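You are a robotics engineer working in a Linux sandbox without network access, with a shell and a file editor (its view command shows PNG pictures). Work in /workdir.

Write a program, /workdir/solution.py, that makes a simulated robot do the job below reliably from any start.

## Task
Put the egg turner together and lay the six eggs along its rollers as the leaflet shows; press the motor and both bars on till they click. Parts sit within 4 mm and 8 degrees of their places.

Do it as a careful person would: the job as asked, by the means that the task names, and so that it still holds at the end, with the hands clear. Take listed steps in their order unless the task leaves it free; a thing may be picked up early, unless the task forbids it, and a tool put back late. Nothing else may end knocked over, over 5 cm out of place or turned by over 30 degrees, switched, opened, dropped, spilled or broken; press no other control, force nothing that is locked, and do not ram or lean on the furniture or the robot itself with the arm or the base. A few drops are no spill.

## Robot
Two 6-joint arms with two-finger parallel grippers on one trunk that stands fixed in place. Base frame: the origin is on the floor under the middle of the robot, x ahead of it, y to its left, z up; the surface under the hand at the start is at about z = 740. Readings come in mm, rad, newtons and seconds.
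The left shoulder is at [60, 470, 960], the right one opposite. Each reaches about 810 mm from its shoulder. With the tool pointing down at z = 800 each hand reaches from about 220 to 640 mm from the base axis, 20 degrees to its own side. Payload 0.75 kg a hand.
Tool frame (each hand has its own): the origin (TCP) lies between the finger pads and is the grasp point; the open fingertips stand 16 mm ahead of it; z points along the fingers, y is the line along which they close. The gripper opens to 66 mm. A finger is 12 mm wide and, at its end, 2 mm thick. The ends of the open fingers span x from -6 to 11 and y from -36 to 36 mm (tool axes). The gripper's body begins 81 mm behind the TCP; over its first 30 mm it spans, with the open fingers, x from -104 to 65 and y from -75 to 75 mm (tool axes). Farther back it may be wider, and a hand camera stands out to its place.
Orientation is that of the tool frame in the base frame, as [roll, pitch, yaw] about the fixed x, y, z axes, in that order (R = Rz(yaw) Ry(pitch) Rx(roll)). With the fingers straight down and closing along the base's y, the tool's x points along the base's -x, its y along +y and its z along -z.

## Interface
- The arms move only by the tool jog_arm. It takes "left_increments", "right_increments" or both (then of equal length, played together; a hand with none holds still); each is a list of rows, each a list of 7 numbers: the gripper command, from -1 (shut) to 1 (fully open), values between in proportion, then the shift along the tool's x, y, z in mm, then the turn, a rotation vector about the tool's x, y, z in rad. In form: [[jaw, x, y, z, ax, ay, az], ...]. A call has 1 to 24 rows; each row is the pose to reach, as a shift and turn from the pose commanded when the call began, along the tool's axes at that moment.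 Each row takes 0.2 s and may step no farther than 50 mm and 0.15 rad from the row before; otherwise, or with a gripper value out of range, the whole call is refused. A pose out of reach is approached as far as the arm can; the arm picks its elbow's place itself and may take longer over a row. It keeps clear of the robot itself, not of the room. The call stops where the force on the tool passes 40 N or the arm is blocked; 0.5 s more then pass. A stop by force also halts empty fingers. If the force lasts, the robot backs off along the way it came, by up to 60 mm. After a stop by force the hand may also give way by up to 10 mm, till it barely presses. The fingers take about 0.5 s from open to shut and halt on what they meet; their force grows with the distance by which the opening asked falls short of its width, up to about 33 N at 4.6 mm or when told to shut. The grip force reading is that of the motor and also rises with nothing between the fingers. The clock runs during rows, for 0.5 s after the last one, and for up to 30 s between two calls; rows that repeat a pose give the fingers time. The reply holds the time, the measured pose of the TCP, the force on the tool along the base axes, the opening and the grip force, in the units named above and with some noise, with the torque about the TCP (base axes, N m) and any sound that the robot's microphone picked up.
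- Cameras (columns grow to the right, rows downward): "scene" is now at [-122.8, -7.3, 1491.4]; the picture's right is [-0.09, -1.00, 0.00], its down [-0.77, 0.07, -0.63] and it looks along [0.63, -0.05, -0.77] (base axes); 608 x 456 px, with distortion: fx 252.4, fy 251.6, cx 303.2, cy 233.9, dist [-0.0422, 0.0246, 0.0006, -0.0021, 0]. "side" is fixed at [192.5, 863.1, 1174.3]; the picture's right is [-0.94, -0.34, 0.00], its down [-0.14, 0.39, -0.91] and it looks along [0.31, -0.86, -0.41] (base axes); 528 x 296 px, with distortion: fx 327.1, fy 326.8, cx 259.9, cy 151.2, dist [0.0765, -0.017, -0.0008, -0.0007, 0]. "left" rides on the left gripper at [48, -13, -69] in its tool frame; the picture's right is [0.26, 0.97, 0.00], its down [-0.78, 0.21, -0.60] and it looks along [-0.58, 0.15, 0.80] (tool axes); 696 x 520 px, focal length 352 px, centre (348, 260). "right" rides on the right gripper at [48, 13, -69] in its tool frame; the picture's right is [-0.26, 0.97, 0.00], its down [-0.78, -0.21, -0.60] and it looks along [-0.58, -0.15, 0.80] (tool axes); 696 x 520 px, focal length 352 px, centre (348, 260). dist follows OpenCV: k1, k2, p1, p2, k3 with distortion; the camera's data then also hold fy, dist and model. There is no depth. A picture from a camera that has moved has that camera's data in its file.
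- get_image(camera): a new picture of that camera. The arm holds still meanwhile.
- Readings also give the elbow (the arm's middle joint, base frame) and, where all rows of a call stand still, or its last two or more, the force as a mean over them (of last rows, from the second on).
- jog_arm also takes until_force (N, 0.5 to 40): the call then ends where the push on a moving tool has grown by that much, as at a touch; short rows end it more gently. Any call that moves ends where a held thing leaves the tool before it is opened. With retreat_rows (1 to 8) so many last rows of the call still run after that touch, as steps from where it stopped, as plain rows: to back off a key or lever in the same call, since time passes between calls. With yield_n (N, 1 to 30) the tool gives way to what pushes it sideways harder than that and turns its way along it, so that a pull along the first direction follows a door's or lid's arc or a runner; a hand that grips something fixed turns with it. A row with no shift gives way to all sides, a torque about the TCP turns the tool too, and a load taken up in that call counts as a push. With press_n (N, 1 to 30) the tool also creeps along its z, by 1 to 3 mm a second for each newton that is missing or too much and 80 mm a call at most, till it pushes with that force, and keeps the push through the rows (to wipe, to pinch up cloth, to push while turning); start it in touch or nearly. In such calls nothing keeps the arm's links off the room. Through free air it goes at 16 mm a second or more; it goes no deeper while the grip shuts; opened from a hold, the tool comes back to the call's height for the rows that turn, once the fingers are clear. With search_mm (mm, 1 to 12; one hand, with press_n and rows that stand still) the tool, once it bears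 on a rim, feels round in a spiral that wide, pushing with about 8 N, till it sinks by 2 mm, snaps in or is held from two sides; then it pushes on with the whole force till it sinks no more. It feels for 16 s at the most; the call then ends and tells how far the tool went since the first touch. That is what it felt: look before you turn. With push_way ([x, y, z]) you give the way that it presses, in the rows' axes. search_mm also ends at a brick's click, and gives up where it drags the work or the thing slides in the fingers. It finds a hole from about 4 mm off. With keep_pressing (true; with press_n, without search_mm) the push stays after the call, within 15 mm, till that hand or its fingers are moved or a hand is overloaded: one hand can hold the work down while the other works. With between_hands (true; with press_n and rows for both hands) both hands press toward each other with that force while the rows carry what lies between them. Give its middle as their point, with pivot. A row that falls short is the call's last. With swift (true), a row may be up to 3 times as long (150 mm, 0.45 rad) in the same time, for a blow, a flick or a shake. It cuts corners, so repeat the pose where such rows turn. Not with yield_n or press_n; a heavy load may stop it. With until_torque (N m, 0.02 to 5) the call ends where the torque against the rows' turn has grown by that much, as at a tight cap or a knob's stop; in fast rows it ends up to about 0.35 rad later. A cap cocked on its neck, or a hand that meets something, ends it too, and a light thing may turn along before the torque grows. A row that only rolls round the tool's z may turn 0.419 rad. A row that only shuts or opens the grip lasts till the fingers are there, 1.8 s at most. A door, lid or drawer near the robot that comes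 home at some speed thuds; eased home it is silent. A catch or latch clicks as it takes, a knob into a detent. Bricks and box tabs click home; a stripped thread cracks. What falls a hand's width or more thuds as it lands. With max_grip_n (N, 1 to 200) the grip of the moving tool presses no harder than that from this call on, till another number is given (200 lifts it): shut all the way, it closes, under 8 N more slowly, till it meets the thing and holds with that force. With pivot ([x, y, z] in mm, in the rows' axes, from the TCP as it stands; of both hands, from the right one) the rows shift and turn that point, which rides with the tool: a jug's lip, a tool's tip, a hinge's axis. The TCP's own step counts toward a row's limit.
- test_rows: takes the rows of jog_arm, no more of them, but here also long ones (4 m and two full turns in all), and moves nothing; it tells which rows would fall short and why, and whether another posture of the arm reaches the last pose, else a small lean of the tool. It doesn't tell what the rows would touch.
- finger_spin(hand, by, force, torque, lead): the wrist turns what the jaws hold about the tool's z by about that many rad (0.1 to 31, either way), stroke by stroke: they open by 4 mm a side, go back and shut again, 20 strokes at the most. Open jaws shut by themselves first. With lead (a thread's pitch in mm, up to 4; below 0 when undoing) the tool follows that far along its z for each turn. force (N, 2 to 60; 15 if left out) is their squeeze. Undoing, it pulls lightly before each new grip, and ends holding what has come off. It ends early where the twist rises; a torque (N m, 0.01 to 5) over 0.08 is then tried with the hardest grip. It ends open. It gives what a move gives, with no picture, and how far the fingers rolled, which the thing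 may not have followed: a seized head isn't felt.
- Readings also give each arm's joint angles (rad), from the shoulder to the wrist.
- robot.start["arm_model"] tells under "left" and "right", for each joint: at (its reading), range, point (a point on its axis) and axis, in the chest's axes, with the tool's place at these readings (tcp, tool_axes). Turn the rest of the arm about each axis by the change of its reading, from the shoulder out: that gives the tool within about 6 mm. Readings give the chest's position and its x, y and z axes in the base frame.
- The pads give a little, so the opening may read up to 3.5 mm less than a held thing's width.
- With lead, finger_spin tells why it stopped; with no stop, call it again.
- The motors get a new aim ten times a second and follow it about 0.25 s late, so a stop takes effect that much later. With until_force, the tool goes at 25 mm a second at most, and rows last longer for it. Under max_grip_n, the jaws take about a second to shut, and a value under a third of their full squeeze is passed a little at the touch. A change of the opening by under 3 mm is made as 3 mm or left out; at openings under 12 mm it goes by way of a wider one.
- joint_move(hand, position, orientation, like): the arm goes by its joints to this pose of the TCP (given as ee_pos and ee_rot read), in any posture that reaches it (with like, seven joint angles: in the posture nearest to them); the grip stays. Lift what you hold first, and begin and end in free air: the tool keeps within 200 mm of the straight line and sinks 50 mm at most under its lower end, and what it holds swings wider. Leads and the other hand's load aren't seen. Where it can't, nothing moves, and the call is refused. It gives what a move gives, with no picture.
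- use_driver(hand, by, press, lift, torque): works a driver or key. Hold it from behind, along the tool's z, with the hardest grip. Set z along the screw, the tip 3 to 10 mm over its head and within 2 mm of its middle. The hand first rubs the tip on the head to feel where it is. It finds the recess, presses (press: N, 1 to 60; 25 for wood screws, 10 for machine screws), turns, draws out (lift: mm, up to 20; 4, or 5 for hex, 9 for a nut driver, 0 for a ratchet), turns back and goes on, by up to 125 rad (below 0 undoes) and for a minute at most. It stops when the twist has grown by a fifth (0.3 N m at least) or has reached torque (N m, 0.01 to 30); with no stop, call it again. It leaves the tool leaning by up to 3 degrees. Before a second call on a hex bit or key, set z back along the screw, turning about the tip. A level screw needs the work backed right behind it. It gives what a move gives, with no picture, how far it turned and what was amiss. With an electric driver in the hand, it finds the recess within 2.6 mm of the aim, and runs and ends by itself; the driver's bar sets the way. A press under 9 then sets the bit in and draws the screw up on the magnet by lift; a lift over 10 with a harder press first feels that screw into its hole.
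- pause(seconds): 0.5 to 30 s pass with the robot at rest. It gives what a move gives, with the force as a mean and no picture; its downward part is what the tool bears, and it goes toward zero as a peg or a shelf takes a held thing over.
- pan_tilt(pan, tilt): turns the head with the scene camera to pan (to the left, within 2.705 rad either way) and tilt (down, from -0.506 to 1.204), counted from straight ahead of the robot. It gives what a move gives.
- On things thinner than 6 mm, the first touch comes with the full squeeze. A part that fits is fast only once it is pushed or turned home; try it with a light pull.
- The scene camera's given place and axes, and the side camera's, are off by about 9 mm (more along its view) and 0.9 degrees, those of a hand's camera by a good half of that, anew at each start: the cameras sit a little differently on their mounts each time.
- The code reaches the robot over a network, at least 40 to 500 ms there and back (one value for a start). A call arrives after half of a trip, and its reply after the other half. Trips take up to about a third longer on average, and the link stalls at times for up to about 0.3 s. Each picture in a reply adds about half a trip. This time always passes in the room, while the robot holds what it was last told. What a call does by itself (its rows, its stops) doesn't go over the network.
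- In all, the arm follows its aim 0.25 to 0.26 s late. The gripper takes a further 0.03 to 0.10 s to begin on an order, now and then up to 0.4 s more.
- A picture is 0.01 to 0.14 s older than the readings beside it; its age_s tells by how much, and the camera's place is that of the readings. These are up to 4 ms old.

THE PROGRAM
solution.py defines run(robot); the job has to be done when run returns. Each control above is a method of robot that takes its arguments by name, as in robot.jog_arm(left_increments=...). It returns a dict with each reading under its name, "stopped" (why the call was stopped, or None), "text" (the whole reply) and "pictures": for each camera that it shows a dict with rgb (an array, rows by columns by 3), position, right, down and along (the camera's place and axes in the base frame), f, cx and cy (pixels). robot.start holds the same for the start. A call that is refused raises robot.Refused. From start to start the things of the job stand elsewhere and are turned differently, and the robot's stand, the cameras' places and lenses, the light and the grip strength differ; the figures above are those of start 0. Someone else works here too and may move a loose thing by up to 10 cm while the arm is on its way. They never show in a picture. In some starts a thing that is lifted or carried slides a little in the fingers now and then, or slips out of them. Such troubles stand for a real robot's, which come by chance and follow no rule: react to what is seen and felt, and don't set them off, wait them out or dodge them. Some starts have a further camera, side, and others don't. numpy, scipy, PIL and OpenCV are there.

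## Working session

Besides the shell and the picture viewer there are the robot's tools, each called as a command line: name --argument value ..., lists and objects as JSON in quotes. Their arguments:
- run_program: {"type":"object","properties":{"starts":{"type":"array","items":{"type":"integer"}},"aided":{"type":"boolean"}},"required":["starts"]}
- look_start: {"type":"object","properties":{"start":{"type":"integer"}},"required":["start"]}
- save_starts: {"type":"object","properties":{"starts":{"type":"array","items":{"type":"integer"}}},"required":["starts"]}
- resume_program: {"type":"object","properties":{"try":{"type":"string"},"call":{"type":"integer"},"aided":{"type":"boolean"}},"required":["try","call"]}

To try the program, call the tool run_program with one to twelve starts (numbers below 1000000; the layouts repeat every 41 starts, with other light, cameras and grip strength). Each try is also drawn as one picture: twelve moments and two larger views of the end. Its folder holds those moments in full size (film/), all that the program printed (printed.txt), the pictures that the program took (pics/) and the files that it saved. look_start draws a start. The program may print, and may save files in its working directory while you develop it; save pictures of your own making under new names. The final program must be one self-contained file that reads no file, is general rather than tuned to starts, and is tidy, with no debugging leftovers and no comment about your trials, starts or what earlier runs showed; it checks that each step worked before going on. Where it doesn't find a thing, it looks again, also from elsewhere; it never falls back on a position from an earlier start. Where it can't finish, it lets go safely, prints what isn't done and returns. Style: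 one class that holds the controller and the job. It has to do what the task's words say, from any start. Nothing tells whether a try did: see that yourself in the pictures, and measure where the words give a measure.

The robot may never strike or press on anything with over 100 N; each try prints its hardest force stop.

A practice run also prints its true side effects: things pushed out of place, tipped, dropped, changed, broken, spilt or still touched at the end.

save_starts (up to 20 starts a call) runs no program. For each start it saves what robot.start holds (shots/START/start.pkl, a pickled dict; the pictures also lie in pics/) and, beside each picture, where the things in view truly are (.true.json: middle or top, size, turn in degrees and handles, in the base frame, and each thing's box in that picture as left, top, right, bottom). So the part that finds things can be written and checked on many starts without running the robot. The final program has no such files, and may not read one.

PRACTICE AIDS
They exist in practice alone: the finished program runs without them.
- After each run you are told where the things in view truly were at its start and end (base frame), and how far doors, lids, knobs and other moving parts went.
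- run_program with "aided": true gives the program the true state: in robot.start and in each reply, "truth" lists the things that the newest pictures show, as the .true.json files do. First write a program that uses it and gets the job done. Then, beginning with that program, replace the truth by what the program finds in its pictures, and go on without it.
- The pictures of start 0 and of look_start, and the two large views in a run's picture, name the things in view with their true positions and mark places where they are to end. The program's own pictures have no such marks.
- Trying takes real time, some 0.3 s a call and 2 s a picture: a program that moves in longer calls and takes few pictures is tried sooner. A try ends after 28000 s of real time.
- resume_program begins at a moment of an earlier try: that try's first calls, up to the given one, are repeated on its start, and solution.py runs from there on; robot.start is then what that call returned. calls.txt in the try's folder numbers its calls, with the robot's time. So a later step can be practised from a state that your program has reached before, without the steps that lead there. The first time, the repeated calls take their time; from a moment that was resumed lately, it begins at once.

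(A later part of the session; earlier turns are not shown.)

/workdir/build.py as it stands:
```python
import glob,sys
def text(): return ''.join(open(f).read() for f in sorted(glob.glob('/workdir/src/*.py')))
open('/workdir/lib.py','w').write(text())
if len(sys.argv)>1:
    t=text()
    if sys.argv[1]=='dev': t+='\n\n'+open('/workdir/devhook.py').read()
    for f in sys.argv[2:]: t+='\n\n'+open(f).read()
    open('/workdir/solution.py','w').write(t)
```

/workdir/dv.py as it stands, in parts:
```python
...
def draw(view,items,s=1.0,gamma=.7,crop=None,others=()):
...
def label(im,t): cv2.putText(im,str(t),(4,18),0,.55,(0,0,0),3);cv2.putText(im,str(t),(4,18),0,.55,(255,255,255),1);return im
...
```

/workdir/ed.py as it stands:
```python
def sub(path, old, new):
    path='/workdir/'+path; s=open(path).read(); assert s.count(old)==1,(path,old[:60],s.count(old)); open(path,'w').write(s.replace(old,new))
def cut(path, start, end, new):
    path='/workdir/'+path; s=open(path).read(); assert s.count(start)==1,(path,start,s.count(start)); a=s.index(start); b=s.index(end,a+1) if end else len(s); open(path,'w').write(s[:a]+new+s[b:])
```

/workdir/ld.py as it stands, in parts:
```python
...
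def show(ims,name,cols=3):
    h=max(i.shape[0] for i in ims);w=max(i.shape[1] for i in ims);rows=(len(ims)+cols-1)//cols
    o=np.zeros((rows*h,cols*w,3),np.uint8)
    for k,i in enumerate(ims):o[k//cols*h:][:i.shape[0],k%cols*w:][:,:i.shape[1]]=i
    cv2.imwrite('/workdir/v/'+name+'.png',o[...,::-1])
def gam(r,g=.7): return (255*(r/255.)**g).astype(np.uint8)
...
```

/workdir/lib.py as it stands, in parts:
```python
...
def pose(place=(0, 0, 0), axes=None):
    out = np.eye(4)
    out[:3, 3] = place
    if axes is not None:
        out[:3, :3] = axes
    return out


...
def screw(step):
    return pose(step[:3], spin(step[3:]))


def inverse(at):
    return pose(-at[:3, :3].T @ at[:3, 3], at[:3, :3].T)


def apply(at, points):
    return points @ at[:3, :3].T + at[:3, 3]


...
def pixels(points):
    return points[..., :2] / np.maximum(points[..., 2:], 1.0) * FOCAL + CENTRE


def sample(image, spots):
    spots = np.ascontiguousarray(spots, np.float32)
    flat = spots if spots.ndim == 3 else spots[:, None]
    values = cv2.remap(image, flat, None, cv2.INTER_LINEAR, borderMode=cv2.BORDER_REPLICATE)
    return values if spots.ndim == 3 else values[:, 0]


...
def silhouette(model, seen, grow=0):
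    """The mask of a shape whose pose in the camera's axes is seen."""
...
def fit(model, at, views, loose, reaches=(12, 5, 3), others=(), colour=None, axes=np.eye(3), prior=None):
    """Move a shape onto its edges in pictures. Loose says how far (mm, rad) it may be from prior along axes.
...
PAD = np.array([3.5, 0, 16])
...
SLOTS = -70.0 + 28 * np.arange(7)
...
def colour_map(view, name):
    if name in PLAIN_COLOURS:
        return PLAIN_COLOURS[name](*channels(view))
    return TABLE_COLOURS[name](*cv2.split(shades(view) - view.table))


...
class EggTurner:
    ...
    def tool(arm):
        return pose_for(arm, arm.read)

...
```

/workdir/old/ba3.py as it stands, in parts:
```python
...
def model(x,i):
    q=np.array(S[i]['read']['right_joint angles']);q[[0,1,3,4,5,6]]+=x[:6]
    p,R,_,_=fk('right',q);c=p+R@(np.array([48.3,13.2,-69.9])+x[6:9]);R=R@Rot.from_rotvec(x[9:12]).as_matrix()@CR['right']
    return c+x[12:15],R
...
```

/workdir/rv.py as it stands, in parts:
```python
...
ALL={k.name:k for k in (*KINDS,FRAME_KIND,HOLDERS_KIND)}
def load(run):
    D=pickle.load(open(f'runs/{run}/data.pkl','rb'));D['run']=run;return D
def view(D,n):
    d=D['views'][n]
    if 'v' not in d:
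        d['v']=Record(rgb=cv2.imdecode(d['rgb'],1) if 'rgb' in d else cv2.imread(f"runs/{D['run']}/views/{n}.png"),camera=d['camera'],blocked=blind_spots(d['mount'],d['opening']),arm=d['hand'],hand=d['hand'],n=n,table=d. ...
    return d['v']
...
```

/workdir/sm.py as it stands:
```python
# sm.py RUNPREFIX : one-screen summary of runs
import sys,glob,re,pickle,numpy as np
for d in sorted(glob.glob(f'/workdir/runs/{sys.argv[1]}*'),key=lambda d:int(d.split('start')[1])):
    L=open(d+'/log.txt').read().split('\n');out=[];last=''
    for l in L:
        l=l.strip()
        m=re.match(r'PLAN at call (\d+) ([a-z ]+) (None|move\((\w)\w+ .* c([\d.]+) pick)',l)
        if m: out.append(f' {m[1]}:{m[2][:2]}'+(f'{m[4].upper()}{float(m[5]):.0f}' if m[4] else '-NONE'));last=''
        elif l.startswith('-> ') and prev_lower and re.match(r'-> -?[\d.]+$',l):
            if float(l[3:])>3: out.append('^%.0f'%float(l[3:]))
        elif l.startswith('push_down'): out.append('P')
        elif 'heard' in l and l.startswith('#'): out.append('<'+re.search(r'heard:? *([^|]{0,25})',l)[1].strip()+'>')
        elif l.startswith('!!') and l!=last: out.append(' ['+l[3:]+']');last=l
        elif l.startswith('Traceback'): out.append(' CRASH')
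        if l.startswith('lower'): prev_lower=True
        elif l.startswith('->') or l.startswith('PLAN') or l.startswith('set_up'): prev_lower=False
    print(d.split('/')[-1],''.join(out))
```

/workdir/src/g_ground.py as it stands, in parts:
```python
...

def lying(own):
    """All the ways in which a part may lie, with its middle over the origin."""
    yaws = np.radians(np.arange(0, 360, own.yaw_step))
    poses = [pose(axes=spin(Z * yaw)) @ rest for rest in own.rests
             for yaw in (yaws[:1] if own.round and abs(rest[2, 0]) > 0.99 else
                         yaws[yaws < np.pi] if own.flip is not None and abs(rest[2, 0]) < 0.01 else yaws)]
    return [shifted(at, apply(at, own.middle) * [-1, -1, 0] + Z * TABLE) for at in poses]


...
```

```bash
cd /workdir && python rv.py 034_start29 V93 V94 V95 V96 V97 V98 && sed -n '/PLAN at call 411 /,/press wide/p' runs/034_start29/log.txt | sed 's/^ *//' | grep -v "^see_\|^-> " | cut -c1-150 | head -120
```

```text
PLAN at call 411 wide bar move(right wide bar[307.8  19.5 740.5] [525.9   1.7 784.3] g67 c3.1 pick0.4 o42 place1.3 l0.5) seat0 0.1s
pick move(right wide bar[307.8  19.5 740.5] [525.9   1.7 784.3] g67 c3.1 pick0.4 o42 place1.3 l0.5) seat0 (t=894)
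set_jaws right 66.00 (t=894)
#412 jog_arm r 1 F [-5.8 -5.7 -1.1] w 65.8 0.1  
travel right <[281.9  77.2 947.4] t9> (t=896)
#413 jog_arm r 19 F [-6.8 -9.7 -2.3] w 65.8 0.0  
#414 jog_arm r 18 F [ -5.1 -11.5  -2.4] w 65.8 0.0  
miss [-0.5 -0.3 -0.9] [-1.2 -2.6  1.9]
look V93
refit F77 frame V93 s0.83 n1005 [ 0.9 -0.1  0.1] [ 0.  -0.   0.1]
recognise wide bar[307.8  19.5 740.5] V93 (t=904)
refit F78 wide bar V93 s1.00 n375 [0.3 0.2 2. ] [ 0.2 -0.6  0.1]
refit F79 wide bar V93 s1.00 n375 [0.3 0.2 2. ] [ 0.2 -0.6  0.1]
SEEN True wide bar[308.2  19.7 740. ] x [1.0, 0.09, 0.0] seat None TRUE [307, 18, 747] yaw -85 tilt 0
travel right <[312.5 -28.9 783.4] t19> (t=904)
#416 jog_arm r 13 F [ 5.   7.8 -1.7] w 65.8 0.1  
#417 jog_arm r 12 F [ 4.2  5.9 -2.7] w 65.8 0.1  
miss [ 0.5 -0.1 -1.5] [ 1.8 -2.9  3. ]
glide right <[312.5 -28.9 780.5] t19> (t=912)
#418 jog_arm r 3 F [-1.7 -1.4 -0.2] w 65.8 0.1  
miss [-0.3  0.7  1.5] [ 0.2 -4.  -5.3]
look V94
refit F80 wide bar V94 s1.00 n212 [-0.3 -0.1  1.5] [-0.1 -0.   0.1]
SEEN True wide bar[307.8  19.6 740.1] x [1.0, 0.09, 0.0] seat None TRUE [307, 18, 747] yaw -85 tilt 0
set_jaws right 42.00 (t=913)
#420 jog_arm r 1 F [-1.2 -2.6 -0.6] w 41.9 0.1  
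line_up right <[312.2 -28.9 771.6] t19> [[ 3.5  0.  16. ]] 1.00 (t=914)
glide right <[312.2 -28.9 776.1] t19> 
#421 jog_arm r 6 F [-2.9 -3.7  2.4] w 41.9 0.0  
miss [-0.3 -1.  -1.4] [-6.   6.9 -2.3]
glide right <[312.2 -28.9 774.6] t19> 
#422 jog_arm r 3 F [-0.5  1.   1.2] w 41.9 0.0  
miss [1.1 0.3 0.6] [ 1.7  1.1 -3.6]
lower right <[312.2 -28.9 760.2] t19> (t=917)
glide right <[312.2 -28.9 760.2] t19> 
#423 jog_arm r 7 F [ 0.1 -1.7  1.9] w 41.9 0.1  
miss [0.5 0.1 0.7] [ 1.4  1.1 -0.4]
set_jaws right 0 200 (t=919)
#424 jog_arm r 1 F [-0.4 -2.   7.1] w 28.9 30.6  
look V95
refit F81 wide bar V95 s0.98 n171 [-0.2  0.1  1.7] [-0.   0.1  0.1]
glide right <[312.6 -28.5 787.7] t19> (t=921)
#426 jog_arm r 9 F [ 0.1  0.8 -3.1] w 28.9 31.4  
miss [-1.8 -2.1 -3.4] [-11.3   7.6   4.2]
place right <[525.9   1.7 784.3] t179> 0 (t=924)
glide right <[310.8 -30.5 865. ] t19> (t=924)
#427 jog_arm r 11 F [-0.8 -0.2 -4.1] w 28.9 30.8  
miss [ 0.2 -0.9 -0.6] [-1.3  2.  -2.9]
travel right <[526.7 -47.1 865. ] t20> (t=926)
#428 jog_arm r 13 F [-7.3 -7.5 -1.2] w 28.9 30.5  
#429 jog_arm r 12 F [-7.  -4.9 -0.7] w 28.9 31.6  
miss [-0.4  0.  -0.1] [-2.5 -3.6  5.3]
glide right <[526.7 -47.1 850.3] t20> (t=933)
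#430 jog_arm r 6 F [3.6 3.5 0.2] w 28.9 31.5  
miss [-1.2 -0.4 -4. ] [-1.8 -0.9 -2.1]
look V96
refit F82 wide bar V96 s0.63 n167 [0.4 2.4 2.5] [-0.2  0.1 -0.3]
travel right <[526.4 -34.3 842.6] t26> (t=934)
#432 jog_arm r 7 F [10.7  9.3 -2.5] w 28.9 30.7  
miss [0.3 0.1 0.7] [-2.  -6.1  3.9]
glide right <[526.4 -34.3 823.8] t26> (t=937)
#433 jog_arm r 8 F [2.3 2.4 1.4] w 28.9 30.6  
miss [0.6 0.2 0.4] [-3.3 -1.8 -2.5]
look V97
refit F83 wide bar V97 s0.96 n159 [-0.  -0.2  0. ] [ 0.2 -0.  -0. ]
line_up right <[526.4 -34.2 815.9] t26> arr 0.70 (t=940)
glide right <[526.4 -34.2 820.4] t26> 
#435 jog_arm r 4 F [3.5 2.7 1.2] w 28.9 30.9  
miss [-0.6 -1.2 -3.6] [-2.8  2.  -3. ]
glide right <[526.4 -34.2 818.9] t26> 
#436 jog_arm r 3 F [-2.5 -2.1  1. ] w 28.9 31.0  
miss [-0.8  0.  -2.1] [-0.8  2.1 -3. ]
glide right <[526.4 -34.2 817.4] t26> 
#437 jog_arm r 2 F [-9.  -6.4  0.5] w 28.9 31.6  
miss [0.  0.1 0.2] [-0.7  0.1 -3. ]
lower right <[526.4 -34.2 803.4] t26> (t=944)
glide right <[526.4 -34.2 803.4] t26> 
#438 jog_arm r 6 F [-1.5 -1.2  5.5] w 28.9 31.1  
miss [-0.3  0.1  4.6] [ 6.   0.4 -2.8]
glide right <[526.4 -34.2 798.8] t26> 
#439 jog_arm r 5 F [-10.1  -9.    6.5] w 28.9 31.2  
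miss [1.5 1.2 9. ] [  6.5 -10.2   1.8]
set_jaws right 40.94 (t=947)
#440 jog_arm r 1 F [-8.5 -6.7  2.5] w 40.8 0.1  
glide right <[526.5 -33.9 860.3] t26> (t=948)
#441 jog_arm r 13 F [-1.6 -1.3 -3.2] w 40.8 0.0  
miss [ 1.2 -0.   2.6] [-0.8 -3.2  0.9]
set_jaws right 66.00 (t=952)
#442 jog_arm r 1 F [ 4.8  3.4 -2. ] w 65.8 0.1  
look V98
refit F84 wide bar V98 s0.84 n239 [1.4 1.  4.5] [ 0.7 -0.2  0.3]
SEEN True wide bar[527.7   1.7 788.8] x [1.0, 0.01, 0.0] seat 0 TRUE [526, 15, 798] yaw -90 tilt 3
press wide bar[527.7   1.7 788.8] (t=953)
```

View /workdir/v/a.png

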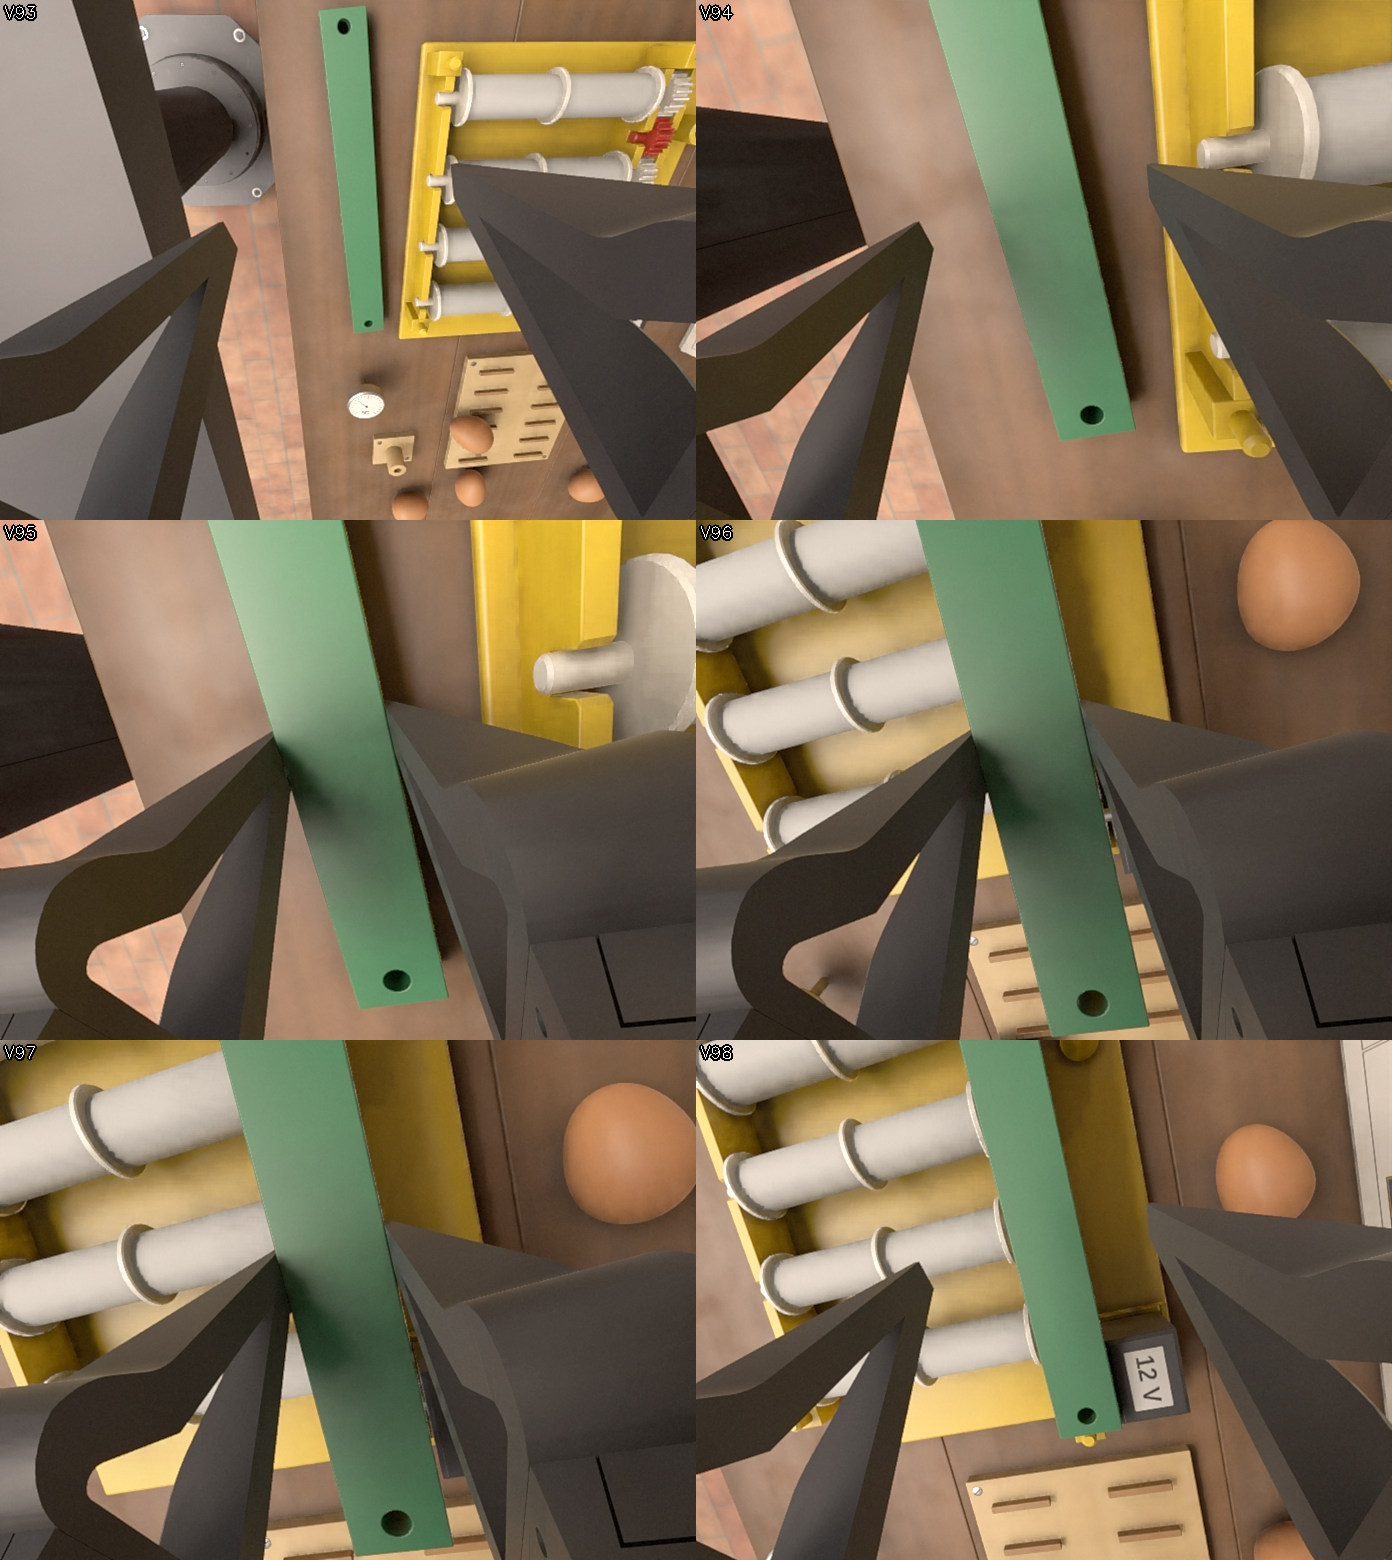

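```bash
cd /workdir && cat > hb.py <<'E'
from rv import *
D=load(sys.argv[1])
np.set_printoptions(precision=2,suppress=True,linewidth=200)
for k in map(int,sys.argv[2:]):
    f=D['fits'][k];v=view(D,f['views'][-1]);d=D['views'][v.n];tool=v.camera@inverse(d['mount']);own=ALL[f['kind']]
    for nm,at in (('start',f['start']),('fit',f['at'])):
        h=inverse(at)@tool; print(k,nm,'pad in bar',apply(h,PAD),'lean %.1f'%np.degrees(np.arctan2(h[1,2],-h[2,2])),'s%.2f'%f['score'])
    print('  truth',[ (t['centre'],t['tilt'],t['yaw'],t['foot_top_z']) for t in d['truth'] if 'wide' in t['name']],'mine',apply(f['at'],Z*7.3))
f0=D['fits'][int(sys.argv[2])];v0=view(D,f0['views'][-1]);held=inverse(v0.camera@inverse(D['views'][v0.n]['mount']))@f0['at']
f=D['fits'][int(sys.argv[3])];v=view(D,f['views'][-1]);tool=v.camera@inverse(D['views'][v.n]['mount']);pad=pose(PAD-Z*4)
for x, z, turn in product((-6, 0, 6), (0, 6), (-0.3, -0.15, 0, 0.15, 0.3)):
    start = tool @ pad @ screw(np.array([x, 0, z, 0, turn, 0])) @ inverse(pad) @ held
    o = fit(own.model, start, [v], (4, 0.5, 4, 0.02, 0.1, 0.02), (16, 8, 4, 3), axes=tool[:3, :3])
    h=inverse(o.at)@tool
    if o.score>.7: print(x,z,turn,'pad',apply(h,PAD),'lean %.1f'%np.degrees(np.arctan2(h[1,2],-h[2,2])),'s%.2f sharp %.2f n%d'%(o.score,o.sharp,o.count))
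E
python hb.py 034_start29 81 82 83; python rv.py 034_start29 F81 F82 F83 F84
```

```text
81 start pad in bar [ -0.   -39.97   6.84] lean 20.1 s0.98
81 fit pad in bar [  0.1  -40.1    5.13] lean 20.1 s0.98
  truth [([307.0, 19.0, 748.0], 0, -85.0, [740.0, 755.0])] mine [308.17  20.18 748.87]
82 start pad in bar [  0.1  -39.97   5.13] lean 20.1 s0.63
82 fit pad in bar [ -0.03 -42.35   2.46] lean 20.3 s0.63
  truth [([524.0, -1.0, 828.0], 7, -90.0, [803.0, 852.0])] mine [525.75   3.62 836.85]
83 start pad in bar [ -0.05 -25.67   5.86] lean 26.9 s0.96
83 fit pad in bar [ -0.03 -25.44   5.9 ] lean 26.7 s0.96
  truth [([525.0, 14.0, 811.0], 1, -90.0, [802.0, 821.0])] mine [526.93   1.54 812.68]
-6 0 -0.3 pad [ -0.04 -25.77   5.87] lean 26.9 s0.94 sharp 0.72 n160
-6 0 -0.15 pad [ -0.04 -33.25   5.85] lean 26.8 s0.91 sharp 0.75 n167
-6 0 0 pad [ -0.05 -43.54   5.82] lean 26.5 s0.86 sharp 0.72 n170
-6 0 0.15 pad [ -0.05 -50.37   5.79] lean 26.3 s0.83 sharp 0.67 n159
-6 6 -0.3 pad [  0.52 -33.66   7.64] lean 28.2 s0.91 sharp 0.72 n168
-6 6 -0.15 pad [  0.51 -39.36   7.6 ] lean 28.1 s0.92 sharp 0.72 n177
-6 6 0 pad [ -0.05 -46.13   5.83] lean 26.5 s0.84 sharp 0.71 n166
0 0 -0.3 pad [ -0.04 -33.52   5.88] lean 26.9 s0.91 sharp 0.76 n167
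0 0 -0.15 pad [ -0.05 -39.35   5.81] lean 26.8 s0.95 sharp 0.79 n175
0 0 0 pad [ -0.06 -46.05   5.77] lean 26.5 s0.85 sharp 0.70 n165
0 0 0.15 pad [ -0.06 -46.03   5.72] lean 26.4 s0.86 sharp 0.71 n166
0 6 -0.3 pad [  0.51 -39.51   7.6 ] lean 28.2 s0.93 sharp 0.75 n178
0 6 -0.15 pad [  0.5  -39.42   7.54] lean 28.1 s0.94 sharp 0.77 n177
0 6 0 pad [ -0.06 -51.6    5.83] lean 26.5 s0.83 sharp 0.70 n160
6 0 -0.3 pad [ -0.05 -33.7    5.81] lean 26.9 s0.92 sharp 0.74 n165
6 0 -0.15 pad [ -0.06 -39.46   5.73] lean 26.8 s0.96 sharp 0.79 n175
6 0 0 pad [ -0.06 -46.79   5.74] lean 26.5 s0.85 sharp 0.72 n165
6 0 0.15 pad [ -0.06 -51.53   5.69] lean 26.3 s0.84 sharp 0.69 n160
6 6 -0.3 pad [  0.51 -39.59   7.56] lean 28.2 s0.93 sharp 0.75 n176
6 6 -0.15 pad [ -0.04 -45.15   5.83] lean 26.8 s0.86 sharp 0.70 n168
6 6 0 pad [ -0.06 -51.76   5.78] lean 26.5 s0.85 sharp 0.71 n159
6 6 0.15 pad [ -0.05 -51.69   5.75] lean 26.4 s0.85 sharp 0.70 n160
```

View /workdir/v/a.png

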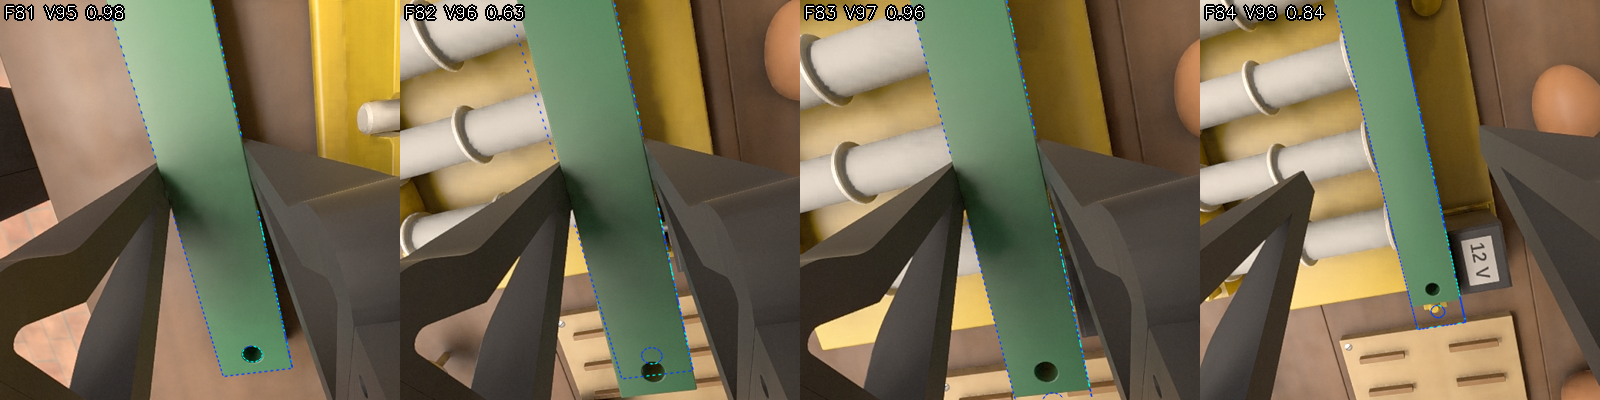

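```bash
cd /workdir && cat > hs.py <<'E'
from rv import *
import glob,re
np.set_printoptions(precision=1,suppress=True,linewidth=200)
for run in sorted(glob.glob('runs/03[34]_*')):
    run=run[5:];D=load(run)
    log=open(f'runs/{run}/log.txt').read()
    for n,d in enumerate(D['views'][:-1]):
        if d['held']=='wide bar':
            nx=D['views'][n+1]
            tb=[t for t in d['truth'] if 'wide' in t['name']]
            ro=[t['centre'] for v in D['views'] for t in (v['truth'] or []) if 'roller' in t['name'] and v['call']>=d['call'] and abs(t['centre'][2]-768)<1.5]
            fr=d['things'][0]['at']
            ro=np.array(ro); ro=ro[np.abs(ro[:,1]-fr[1,3]-14)<100]
            ty=np.mean(np.unique(ro.round(),axis=0)[:,1]-fr[1,3]-SLOTS[::2][np.abs(np.unique(ro.round(),axis=0)[:,1,None]-fr[1,3]-SLOTS[::2]).argmin(1)])
            fs=[f for f in D['fits'] if f['views'][-1]==n and f['kind']=='wide bar']
            if tb and fs:
                tool=d['camera']@inverse(d['mount']);h=inverse(fs[0]['at'])@tool
                c0=apply(fs[0]['start'],Z*7.3);c=apply(fs[0]['at'],Z*7.3)
                print(run[4:],'V%d'%n,d['hand'][0],'start err %.1f fit err %.1f'%(c0[1]+ty-tb[0]['centre'][1],c[1]+ty-tb[0]['centre'][1]),'at y %.1f'%(c0[1]-fr[1,3]),'z %.0f'%c0[2],'yaw',tb[0]['yaw'],'pad',apply(h,PAD),'lean %.0f'%np.degrees(np.arctan2(h[1,2],-h[2,2])),'s%.2f'%fs[0]['score'],'ty %.1f'%ty)
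E
python hs.py 2>&1 | cut -c1-150; python sm.py 034 | cut -c1-700
```

```text
start10 V80 r start err 0.2 fit err -0.2 at y -6.0 z 747 yaw -87.0 pad [-0.  -1.   3.4] lean -0 s1.00 ty 0.5
start10 V81 r start err 0.7 fit err 0.0 at y -0.5 z 838 yaw 90.0 pad [ 0.1 -2.   3.1] lean -0 s1.00 ty 0.5
start10 V82 r start err -0.2 fit err -0.4 at y -1.4 z 808 yaw -90.0 pad [ 0.1 -1.2  3.2] lean -0 s1.00 ty 0.5
start21 V99 l start err -1.4 fit err -0.6 at y 5.1 z 748 yaw -99.0 pad [0.5 0.1 2.9] lean -0 s0.99 ty -1.2
start21 V100 l start err -0.1 fit err -1.5 at y 520.3 z 794 yaw -135.0 pad [ 0.8 -2.5  4.5] lean -0 s0.99 ty -1.2
start21 V101 l start err -2.4 fit err -3.1 at y 521.1 z 768 yaw -135.0 pad [ 0.8 -4.5  5. ] lean -0 s0.99 ty -1.2
start21 V105 l start err 1.1 fit err 1.2 at y 524.6 z 747 yaw -135.0 pad [-0.2 -1.9  6.1] lean 20 s0.98 ty -1.2
start21 V106 l start err 0.3 fit err 0.3 at y -0.3 z 839 yaw -90.0 pad [ 0.  -1.9  5.9] lean 20 s0.97 ty -1.2
start21 V107 l start err 0.6 fit err 0.7 at y 1.1 z 813 yaw -90.0 pad [-0.  -1.8  6. ] lean 19 s0.99 ty -1.3
start21 V108 l start err 0.8 fit err 0.7 at y 0.2 z 815 yaw -90.0 pad [ 0.  -1.9  5.8] lean 19 s1.00 ty -1.3
start3 V123 r start err -0.7 fit err -0.3 at y -26.7 z 747 yaw -96.0 pad [ 0.1 -0.2  3.7] lean 10 s1.00 ty 0.2
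start3 V124 r start err 0.2 fit err -0.4 at y -1.8 z 838 yaw 90.0 pad [-0.  -0.1  6.1] lean 10 s0.99 ty 0.2
start3 V125 r start err -0.1 fit err -0.4 at y -1.1 z 810 yaw 90.0 pad [-0.  -0.3  6.1] lean 10 s0.93 ty 0.1
start33 V104 l start err -1.8 fit err -2.3 at y -28.3 z 750 yaw 83.0 pad [ -0.1 -39.9   6.8] lean 30 s0.97 ty -2.6
start33 V105 l start err -0.0 fit err 0.1 at y 0.4 z 839 yaw 90.0 pad [ -0.1 -39.1   6.8] lean 30 s0.97 ty -2.6
start33 V106 l start err 0.6 fit err 0.4 at y 0.1 z 812 yaw 90.0 pad [ -0.  -39.5   6.7] lean 30 s0.94 ty -2.6
start33 V107 l start err 0.3 fit err 0.5 at y -0.3 z 813 yaw 90.0 pad [ -0.  -39.1   6.7] lean 30 s0.98 ty -2.6
start39 V77 r start err 2.1 fit err 0.7 at y -111.5 z 748 yaw -88.0 pad [0.1 1.7 7.6] lean 0 s1.00 ty 2.2
start39 V78 r start err -1.5 fit err -1.8 at y -0.1 z 836 yaw 90.0 pad [ 0.1 -0.1  7.8] lean 1 s1.00 ty 2.2
start39 V79 r start err -0.6 fit err -0.0 at y -2.2 z 809 yaw -90.0 pad [ 0.1 -0.3  7.9] lean 1 s0.98 ty 2.2
start39 V80 r start err -0.7 fit err -0.6 at y 0.7 z 817 yaw -90.0 pad [0.2 0.2 7.7] lean 1 s1.00 ty 2.1
start39 V81 r start err -0.1 fit err -0.7 at y -0.7 z 811 yaw -90.0 pad [0.1 0.7 7.8] lean 2 s0.99 ty 2.1
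start4 V148 r start err -0.9 fit err -0.8 at y -3.4 z 747 yaw -89.0 pad [-0.1  0.2  2.9] lean -10 s0.99 ty -0.2
start4 V149 r start err 1.4 fit err -0.0 at y -3.0 z 833 yaw 90.0 pad [-0.1 -1.   2.9] lean -10 s0.98 ty -0.2
start4 V150 r start err 1.5 fit err -0.1 at y 0.0 z 809 yaw 90.0 pad [-0.  -1.1  2.7] lean -10 s0.99 ty -0.2
start7 V77 l start err -1.8 fit err -2.0 at y -10.4 z 748 yaw -89.0 pad [-0.   0.2  3.4] lean -10 s1.00 ty -1.4
start7 V78 l start err 0.3 fit err 0.4 at y 0.6 z 839 yaw -90.0 pad [ 0.1 -0.1  3.6] lean -10 s0.97 ty -1.4
start7 V79 l start err -0.0 fit err -0.0 at y 0.3 z 813 yaw -90.0 pad [ 0.  -0.   3.5] lean -10 s0.97 ty -1.5
start9 V99 r start err 1.1 fit err 1.2 at y -18.1 z 747 yaw -89.0 pad [-0.  -0.1  4.2] lean -10 s1.00 ty 1.6
start9 V100 r start err -1.4 fit err -1.8 at y -0.6 z 838 yaw -90.0 pad [ 0.  -0.7  4.1] lean -10 s1.00 ty 1.6
start9 V101 r start err -1.0 fit err -2.0 at y -0.3 z 813 yaw -90.0 pad [ 0.  -1.2  4.1] lean -10 s0.99 ty 1.6
start0 V78 l start err -0.2 fit err -0.0 at y -1.1 z 750 yaw -92.0 pad [ -0.  -20.2   6.7] lean 30 s1.00 ty 3.9
start0 V79 l start err -1.9 fit err -1.9 at y 0.2 z 838 yaw -90.0 pad [ -0.  -20.4   6.7] lean 30 s0.99 ty 3.9
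start0 V80 l start err -1.6 fit err -1.6 at y -0.4 z 812 yaw -90.0 pad [ -0.  -20.4   6.6] lean 30 s1.00 ty 3.9
start11 V106 r start err 1.1 fit err 1.1 at y 15.0 z 749 yaw -92.0 pad [  0.3 -21.5   5.8] lean 30 s0.99 ty 1.2
start11 V107 r start err 0.5 fit err 0.6 at y -0.6 z 838 yaw -90.0 pad [  0.3 -21.7   5.6] lean 29 s0.97 ty 1.2
start11 V108 r start err -0.4 fit err -0.2 at y -0.5 z 812 yaw -90.0 pad [  0.2 -21.7   5.3] lean 29 s0.96 ty 1.2
start11 V109 r start err 0.2 fit err 0.3 at y 0.1 z 814 yaw -90.0 pad [  0.2 -21.6   5.2] lean 30 s0.95 ty 1.2
start14 V73 l start err -0.8 fit err -0.8 at y 6.5 z 750 yaw -98.0 pad [ -0.2 -39.9   8. ] lean 20 s0.98 ty -3.5
start14 V74 l start err 1.2 fit err 2.2 at y 1.5 z 832 yaw -90.0 pad [ -0.5 -39.    8.7] lean 20 s0.95 ty -3.5
start14 V75 l start err 1.2 fit err 2.2 at y 0.5 z 808 yaw -90.0 pad [ -0.6 -39.    8.8] lean 20 s0.96 ty -3.4
start14 V76 l start err 0.7 fit err 1.7 at y 0.0 z 815 yaw -90.0 pad [ -0.6 -39.    8.8] lean 21 s0.95 ty -3.4
start14 V77 l start err 0.9 fit err 1.9 at y 0.2 z 814 yaw -90.0 pad [ -0.5 -39.1   8.6] lean 21 s0.95 ty -3.3
start14 V78 l start err 0.8 fit err 2.5 at y 0.1 z 894 yaw -90.0 pad [ -0.4 -38.4   8.4] lean 22 s0.96 ty -3.3
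start14 V79 l start err 0.7 fit err 1.9 at y 1.0 z 812 yaw -90.0 pad [ -0.6 -39.    8.8] lean 22 s0.93 ty -3.5
start19 V84 r start err 0.7 fit err 0.2 at y 0.5 z 747 yaw -84.0 pad [0.1 1.3 5. ] lean 10 s1.00 ty 1.3
start19 V85 r start err -0.8 fit err -1.9 at y 0.0 z 838 yaw -90.0 pad [-0.   1.8  4.8] lean 10 s0.97 ty 1.3
start19 V86 r start err -0.6 fit err -1.6 at y 0.3 z 811 yaw -90.0 pad [0.  1.9 4.8] lean 10 s0.97 ty 1.3
start19 V87 r start err -0.5 fit err -1.7 at y 0.4 z 812 yaw -90.0 pad [0.1 2.1 4.9] lean 10 s0.97 ty 1.3
start19 V88 r start err -0.4 fit err -1.3 at y 0.5 z 814 yaw -90.0 pad [-0.   1.7  4.6] lean 10 s0.99 ty 1.2
start2 V77 r start err -1.0 fit err -0.8 at y 9.6 z 747 yaw -92.0 pad [-0.1 20.7  3.5] lean -30 s1.00 ty 1.6
start2 V78 r start err -1.0 fit err -1.7 at y -0.4 z 836 yaw -90.0 pad [ 0.  19.7  5. ] lean -31 s0.87 ty 1.6
start2 V79 r start err -0.6 fit err -0.5 at y -0.9 z 811 yaw -90.0 pad [-0.  20.7  5.2] lean -33 s0.95 ty 1.5
start2 V80 r start err -0.3 fit err -0.2 at y -0.7 z 811 yaw -90.0 pad [ 0.  20.7  4.9] lean -34 s0.95 ty 1.6
start2 V81 r start err 0.3 fit err 0.3 at y -0.1 z 814 yaw -90.0 pad [ 0.  20.7  4.9] lean -34 s0.95 ty 1.6
start29 V95 r start err -0.6 fit err -0.5 at y 18.6 z 747 yaw -85.0 pad [  0.1 -40.1   5.1] lean 20 s0.98 ty -1.7
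start29 V96 r start err 0.5 fit err 2.9 at y -0.2 z 834 yaw -90.0 pad [ -0.  -42.3   2.5] lean 20 s0.63 ty -1.7
start29 V97 r start err -14.0 fit err -14.2 at y 0.2 z 813 yaw -90.0 pad [ -0.  -25.4   5.9] lean 27 s0.96 ty -1.8
034_start0  62:idL6 [the idler gear cannot be set down as it is held] [STEP Trouble the idler gear cannot be set down as it is held] 96:idL6 126:idL2 153:idL2 195:roL2 225:roL1 253:roL1 283:roL0 319:moR1P<snap> 374:wiL3P^6<snap> 436:naL0P<snap> 492:thR37 [the thermometer is not where it was] [STEP Lost the thermometer is not where it was] 540:thR11 571:thL2 [the left arm was stopped] [STEP Trouble the left arm was stopped] 591:thL2 626:egR9 658:egR4 694:egR3 729:egR2 762:egR2 794:egR5 847:egL1
034_start2  62:idL4 91:idL4 117:idL14 149:idR2 194:roL2 223:roL1 252:roL1 281:roL0 315:moR1P<snap> 371:wiR3^11^10P^4<snap> 440:naL0P<snap> 497:thR11 527:thL2 571:egR9 608:egR3 637:egR2 666:egR1 697:egR4 730:egR11 764:egR1
034_start11  129:idL12 161:idL4 187:idL16 [the left arm was stopped] [STEP Trouble the left arm was stopped] 195:idL16 [the left hand met something on its way] [STEP Trouble the left hand met something on its way] 197:idL16 228:idL6 263:roL2 290:roL1 320:roL1 347:roL0 382:moR2 [the right arm was stopped] [STEP Trouble the right arm was stopped] 393:moR2P^3<snap> 448:wiR3^10P^4<snap> 511:na-NONE [STEP Lost no narrow bar is seen that can be reached] 611:na-NONE [STEP Lost no narrow bar is seen that can be reached] 711:naL0P<snap> 765:thR11 792:thL2 838:egR10^5 876:egL8 913:egR3 946:egL2 979:egR3 1012:egR1 1042:egR2 1071:egR1
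034_start13  62:idL3 96:idL7 131:idR1 163:idL10 [the idler gear is not where it was] [STEP Lost the idler gear is not where it was] 212:id-NONE [STEP Lost no idler gear is seen that can be reached] 256:id-NONE [STEP Lost no idler gear is seen that can be reached] 298:id-NONE [STEP Lost no idler gear is seen that can be reached] 340:id-NONE [STEP Lost no idler gear is seen that can be reached] 384:id-NONE [STEP Lost no idler gear is seen that can be reached] 426:id-NONE [STEP Lost no idler gear is seen that can be reached]
034_start14  63:idL4 92:idL2 121:idL2 160:roL2 190:roL1 218:roL1 247:roL0 282:moR3P^3<snap> 337:wiL3^7^8^9P^3<snap> 409:naL0 438:naL0P<snap> 467:thR25 495:thL9 537:egR9 573:egR3 602:egR5 630:egR4 661:egR5 689:egR12 [the egg did not stay where it was put] [STEP Lost the egg did not stay where it was put] 762:egR0 806:egL1
034_start15  125:idR4 152:idL3 188:id-NONE [STEP Lost no idler gear is seen that can be reached] 292:id-NONE [STEP Lost no idler gear is seen that can be reached] 397:id-NONE [STEP Lost no idler gear is seen that can be reached] 502:id-NONE [STEP Lost no idler gear is seen that can be reached] 607:id-NONE [STEP Lost no idler gear is seen that can be reached] 712:id-NONE [STEP Lost no idler gear is seen that can be reached] 817:id-NONE [STEP Lost no idler gear is seen that can be reached]
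034_start19  94:idR2 120:idL2 153:idL3 189:roL3 219:roL1 246:roL1 275:roL4 312:moR0P<snap> 368:wiR1^9^10P<snap> 435:naL8 465:naL0P<snap> 526:thR3 565:egR1 595:egR0 629:egR0 665:egR0 696:egR0 727:egR1
034_start29  120:idL4^10 164:idL2 195:idL1 235:roL2 263:roL1 291:roL1 319:roL0 354:moR1P<snap> 411:wiR3^4P^4 [the left hand met something on its way] [STEP Trouble the left hand met something on its way]P^4 [the left hand met something on its way] [STEP Trouble the left hand met something on its way]P^4 [the left hand met something on its way] [STEP Trouble the left hand met something on its way]P^4 [the left hand met something on its way] [STEP Trouble the left hand met something on its way]P^3 [the left hand met something on its way] [STEP Trouble the left hand met something on its way]P [the left hand met something on its way] [STEP Trouble the left hand met something on its way] [the lef
```

```bash
cd /workdir && python - <<'E'
from ed import *
sub('src/g_ground.py','''def lying(own):''','''def slid_along(own, at, view):
    """How far a bar lies from a pose along its length, by where its colour ends; nothing where no end shows."""
    half_width, half, top = own.model.corners.max(0)
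    places, shifts = np.arange(-half - 30, half + 30, 0.5), np.arange(-25, 25.1, 0.5)
    ahead = apply(inverse(view.camera) @ at, np.array([[(x * half_width, y, top) for y in places] for x in (-0.7, 0.7)]))
    shown = (sample(view.blocked, pixels(ahead)) == 0) & (ahead[..., 2] > 10)
    coloured = ((sample(colour_map(view, own.colour), pixels(ahead)) - 0.5) * shown).mean(0)
    return shifts[np.argmax((np.abs(places - shifts[:, None]) < half) @ coloured - 0.3 * np.abs(shifts))]


def lying(own):''')
E
python build.py && cat > hs2.py <<'E'
from rv import *
import glob,re
for run in sorted(glob.glob('runs/03[34]_*')):
    run=run[5:];D=load(run);out=[]
    for k,f in enumerate(D['fits']):
        if 'bar' in f['kind']:
            v=view(D,f['views'][-1]);own=ALL[f['kind']]
            s=slid_along(own,f['at'],v)
            out.append(('%s%d:'%(f['kind'][0],k) if abs(s)>1.5 else '')+'%g'%s)
    print(run[4:],' '.join(out))
E
python hs2.py
```

```text
start10 n32:15 -0.5 -0.5 -0.5 0.5 0 0 0.5 1 1 1 0.5 0.5 0 0 0
start21 0 0 0 0 -0.5 -0.5 -0.5 -0.5 -1 -0.5 -1 0.5 0.5 0 0 0 0 0 0 -0.5 -0.5 0 0.5 0.5 0 0 0
start3 0.5 0.5 0 0 0 0.5 0 -0.5 -0.5 n120:-25 -0.5 -0.5 0 0 0 0 0 0 0 0 0
start33 0 0 0 0 -0.5 -1 w101:8.5 w102:-3 w103:-3 w104:2 1 1 0.5 0 0 0 0
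start39 0 0 0 0 0 1 0.5 1 1 -0.5 -0.5 0.5 0 0 0 0 0
start4 -0.5 1 1 0 -0.5 -0.5 0 0 0 0 0 -0.5 -0.5 n122:4.5 0 0 0 0
start7 0.5 0 0 0 0 0 0 0 1 1 0.5 0 0 0 -0.5
start9 0 0 0 0 0 0 0 -0.5 -0.5 -0.5 -1 n91:-9 0 0.5
start0 0 0 0 0 0 0 0 1 1 0.5 0.5 0.5 0 0
start11 0 0 0 0 0 0 0 0.5 -0.5 -0.5 0 0 0 0 -0.5
start13 
start14 w59:2.5 n77:3 0 0 0 0 0 0 0 0 -1 0 0.5 1 1 0 0 0 0 0.5 0 0 0 0
start15 
start19 0 0 0 0 0 0 0 0 0.5 0.5 0.5 0 -1.5 n83:-3 n84:-2.5 0 -0.5 -0.5 0 0 0 0 0
start2 0 0 0 0 0 0 0 0 0 0.5 0.5 0 0 0 0 0.5
start29 0.5 0 0 0 0 w82:-10 0 w84:15.5
```

```bash
cd /workdir && cat > mv.py <<'E'
from rv import *
ims=[]
for a in sys.argv[1:]:
    run,k=a.split(':');D=load(run);f=D['fits'][int(k)];v=view(D,f['views'][-1]);own=ALL[f['kind']]
    im=draw(v,[(own.model,f['at'])],1,.7,None,[]) if 0 else gam(v.rgb).copy()
    c=colour_map(v,own.colour);m=silhouette(own.model,inverse(v.camera)@f['at'])
    cv2.drawContours(im,cv2.findContours(m,cv2.RETR_LIST,cv2.CHAIN_APPROX_NONE)[0],-1,(255,0,0),1)
    cv2.drawContours(im,cv2.findContours((c>.5).astype(np.uint8),cv2.RETR_LIST,cv2.CHAIN_APPROX_NONE)[0],-1,(255,255,255),1)
    ims.append(label(cv2.resize(im,None,fx=.7,fy=.7,interpolation=cv2.INTER_AREA),a+' %.2f'%f['score']))
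show(ims,'a',3)
E
python mv.py 033_start10:32 033_start3:120 033_start33:101 033_start33:102 033_start4:122 033_start9:91 034_start14:59 034_start14:77 034_start19:83
```

```text
(no output)
```

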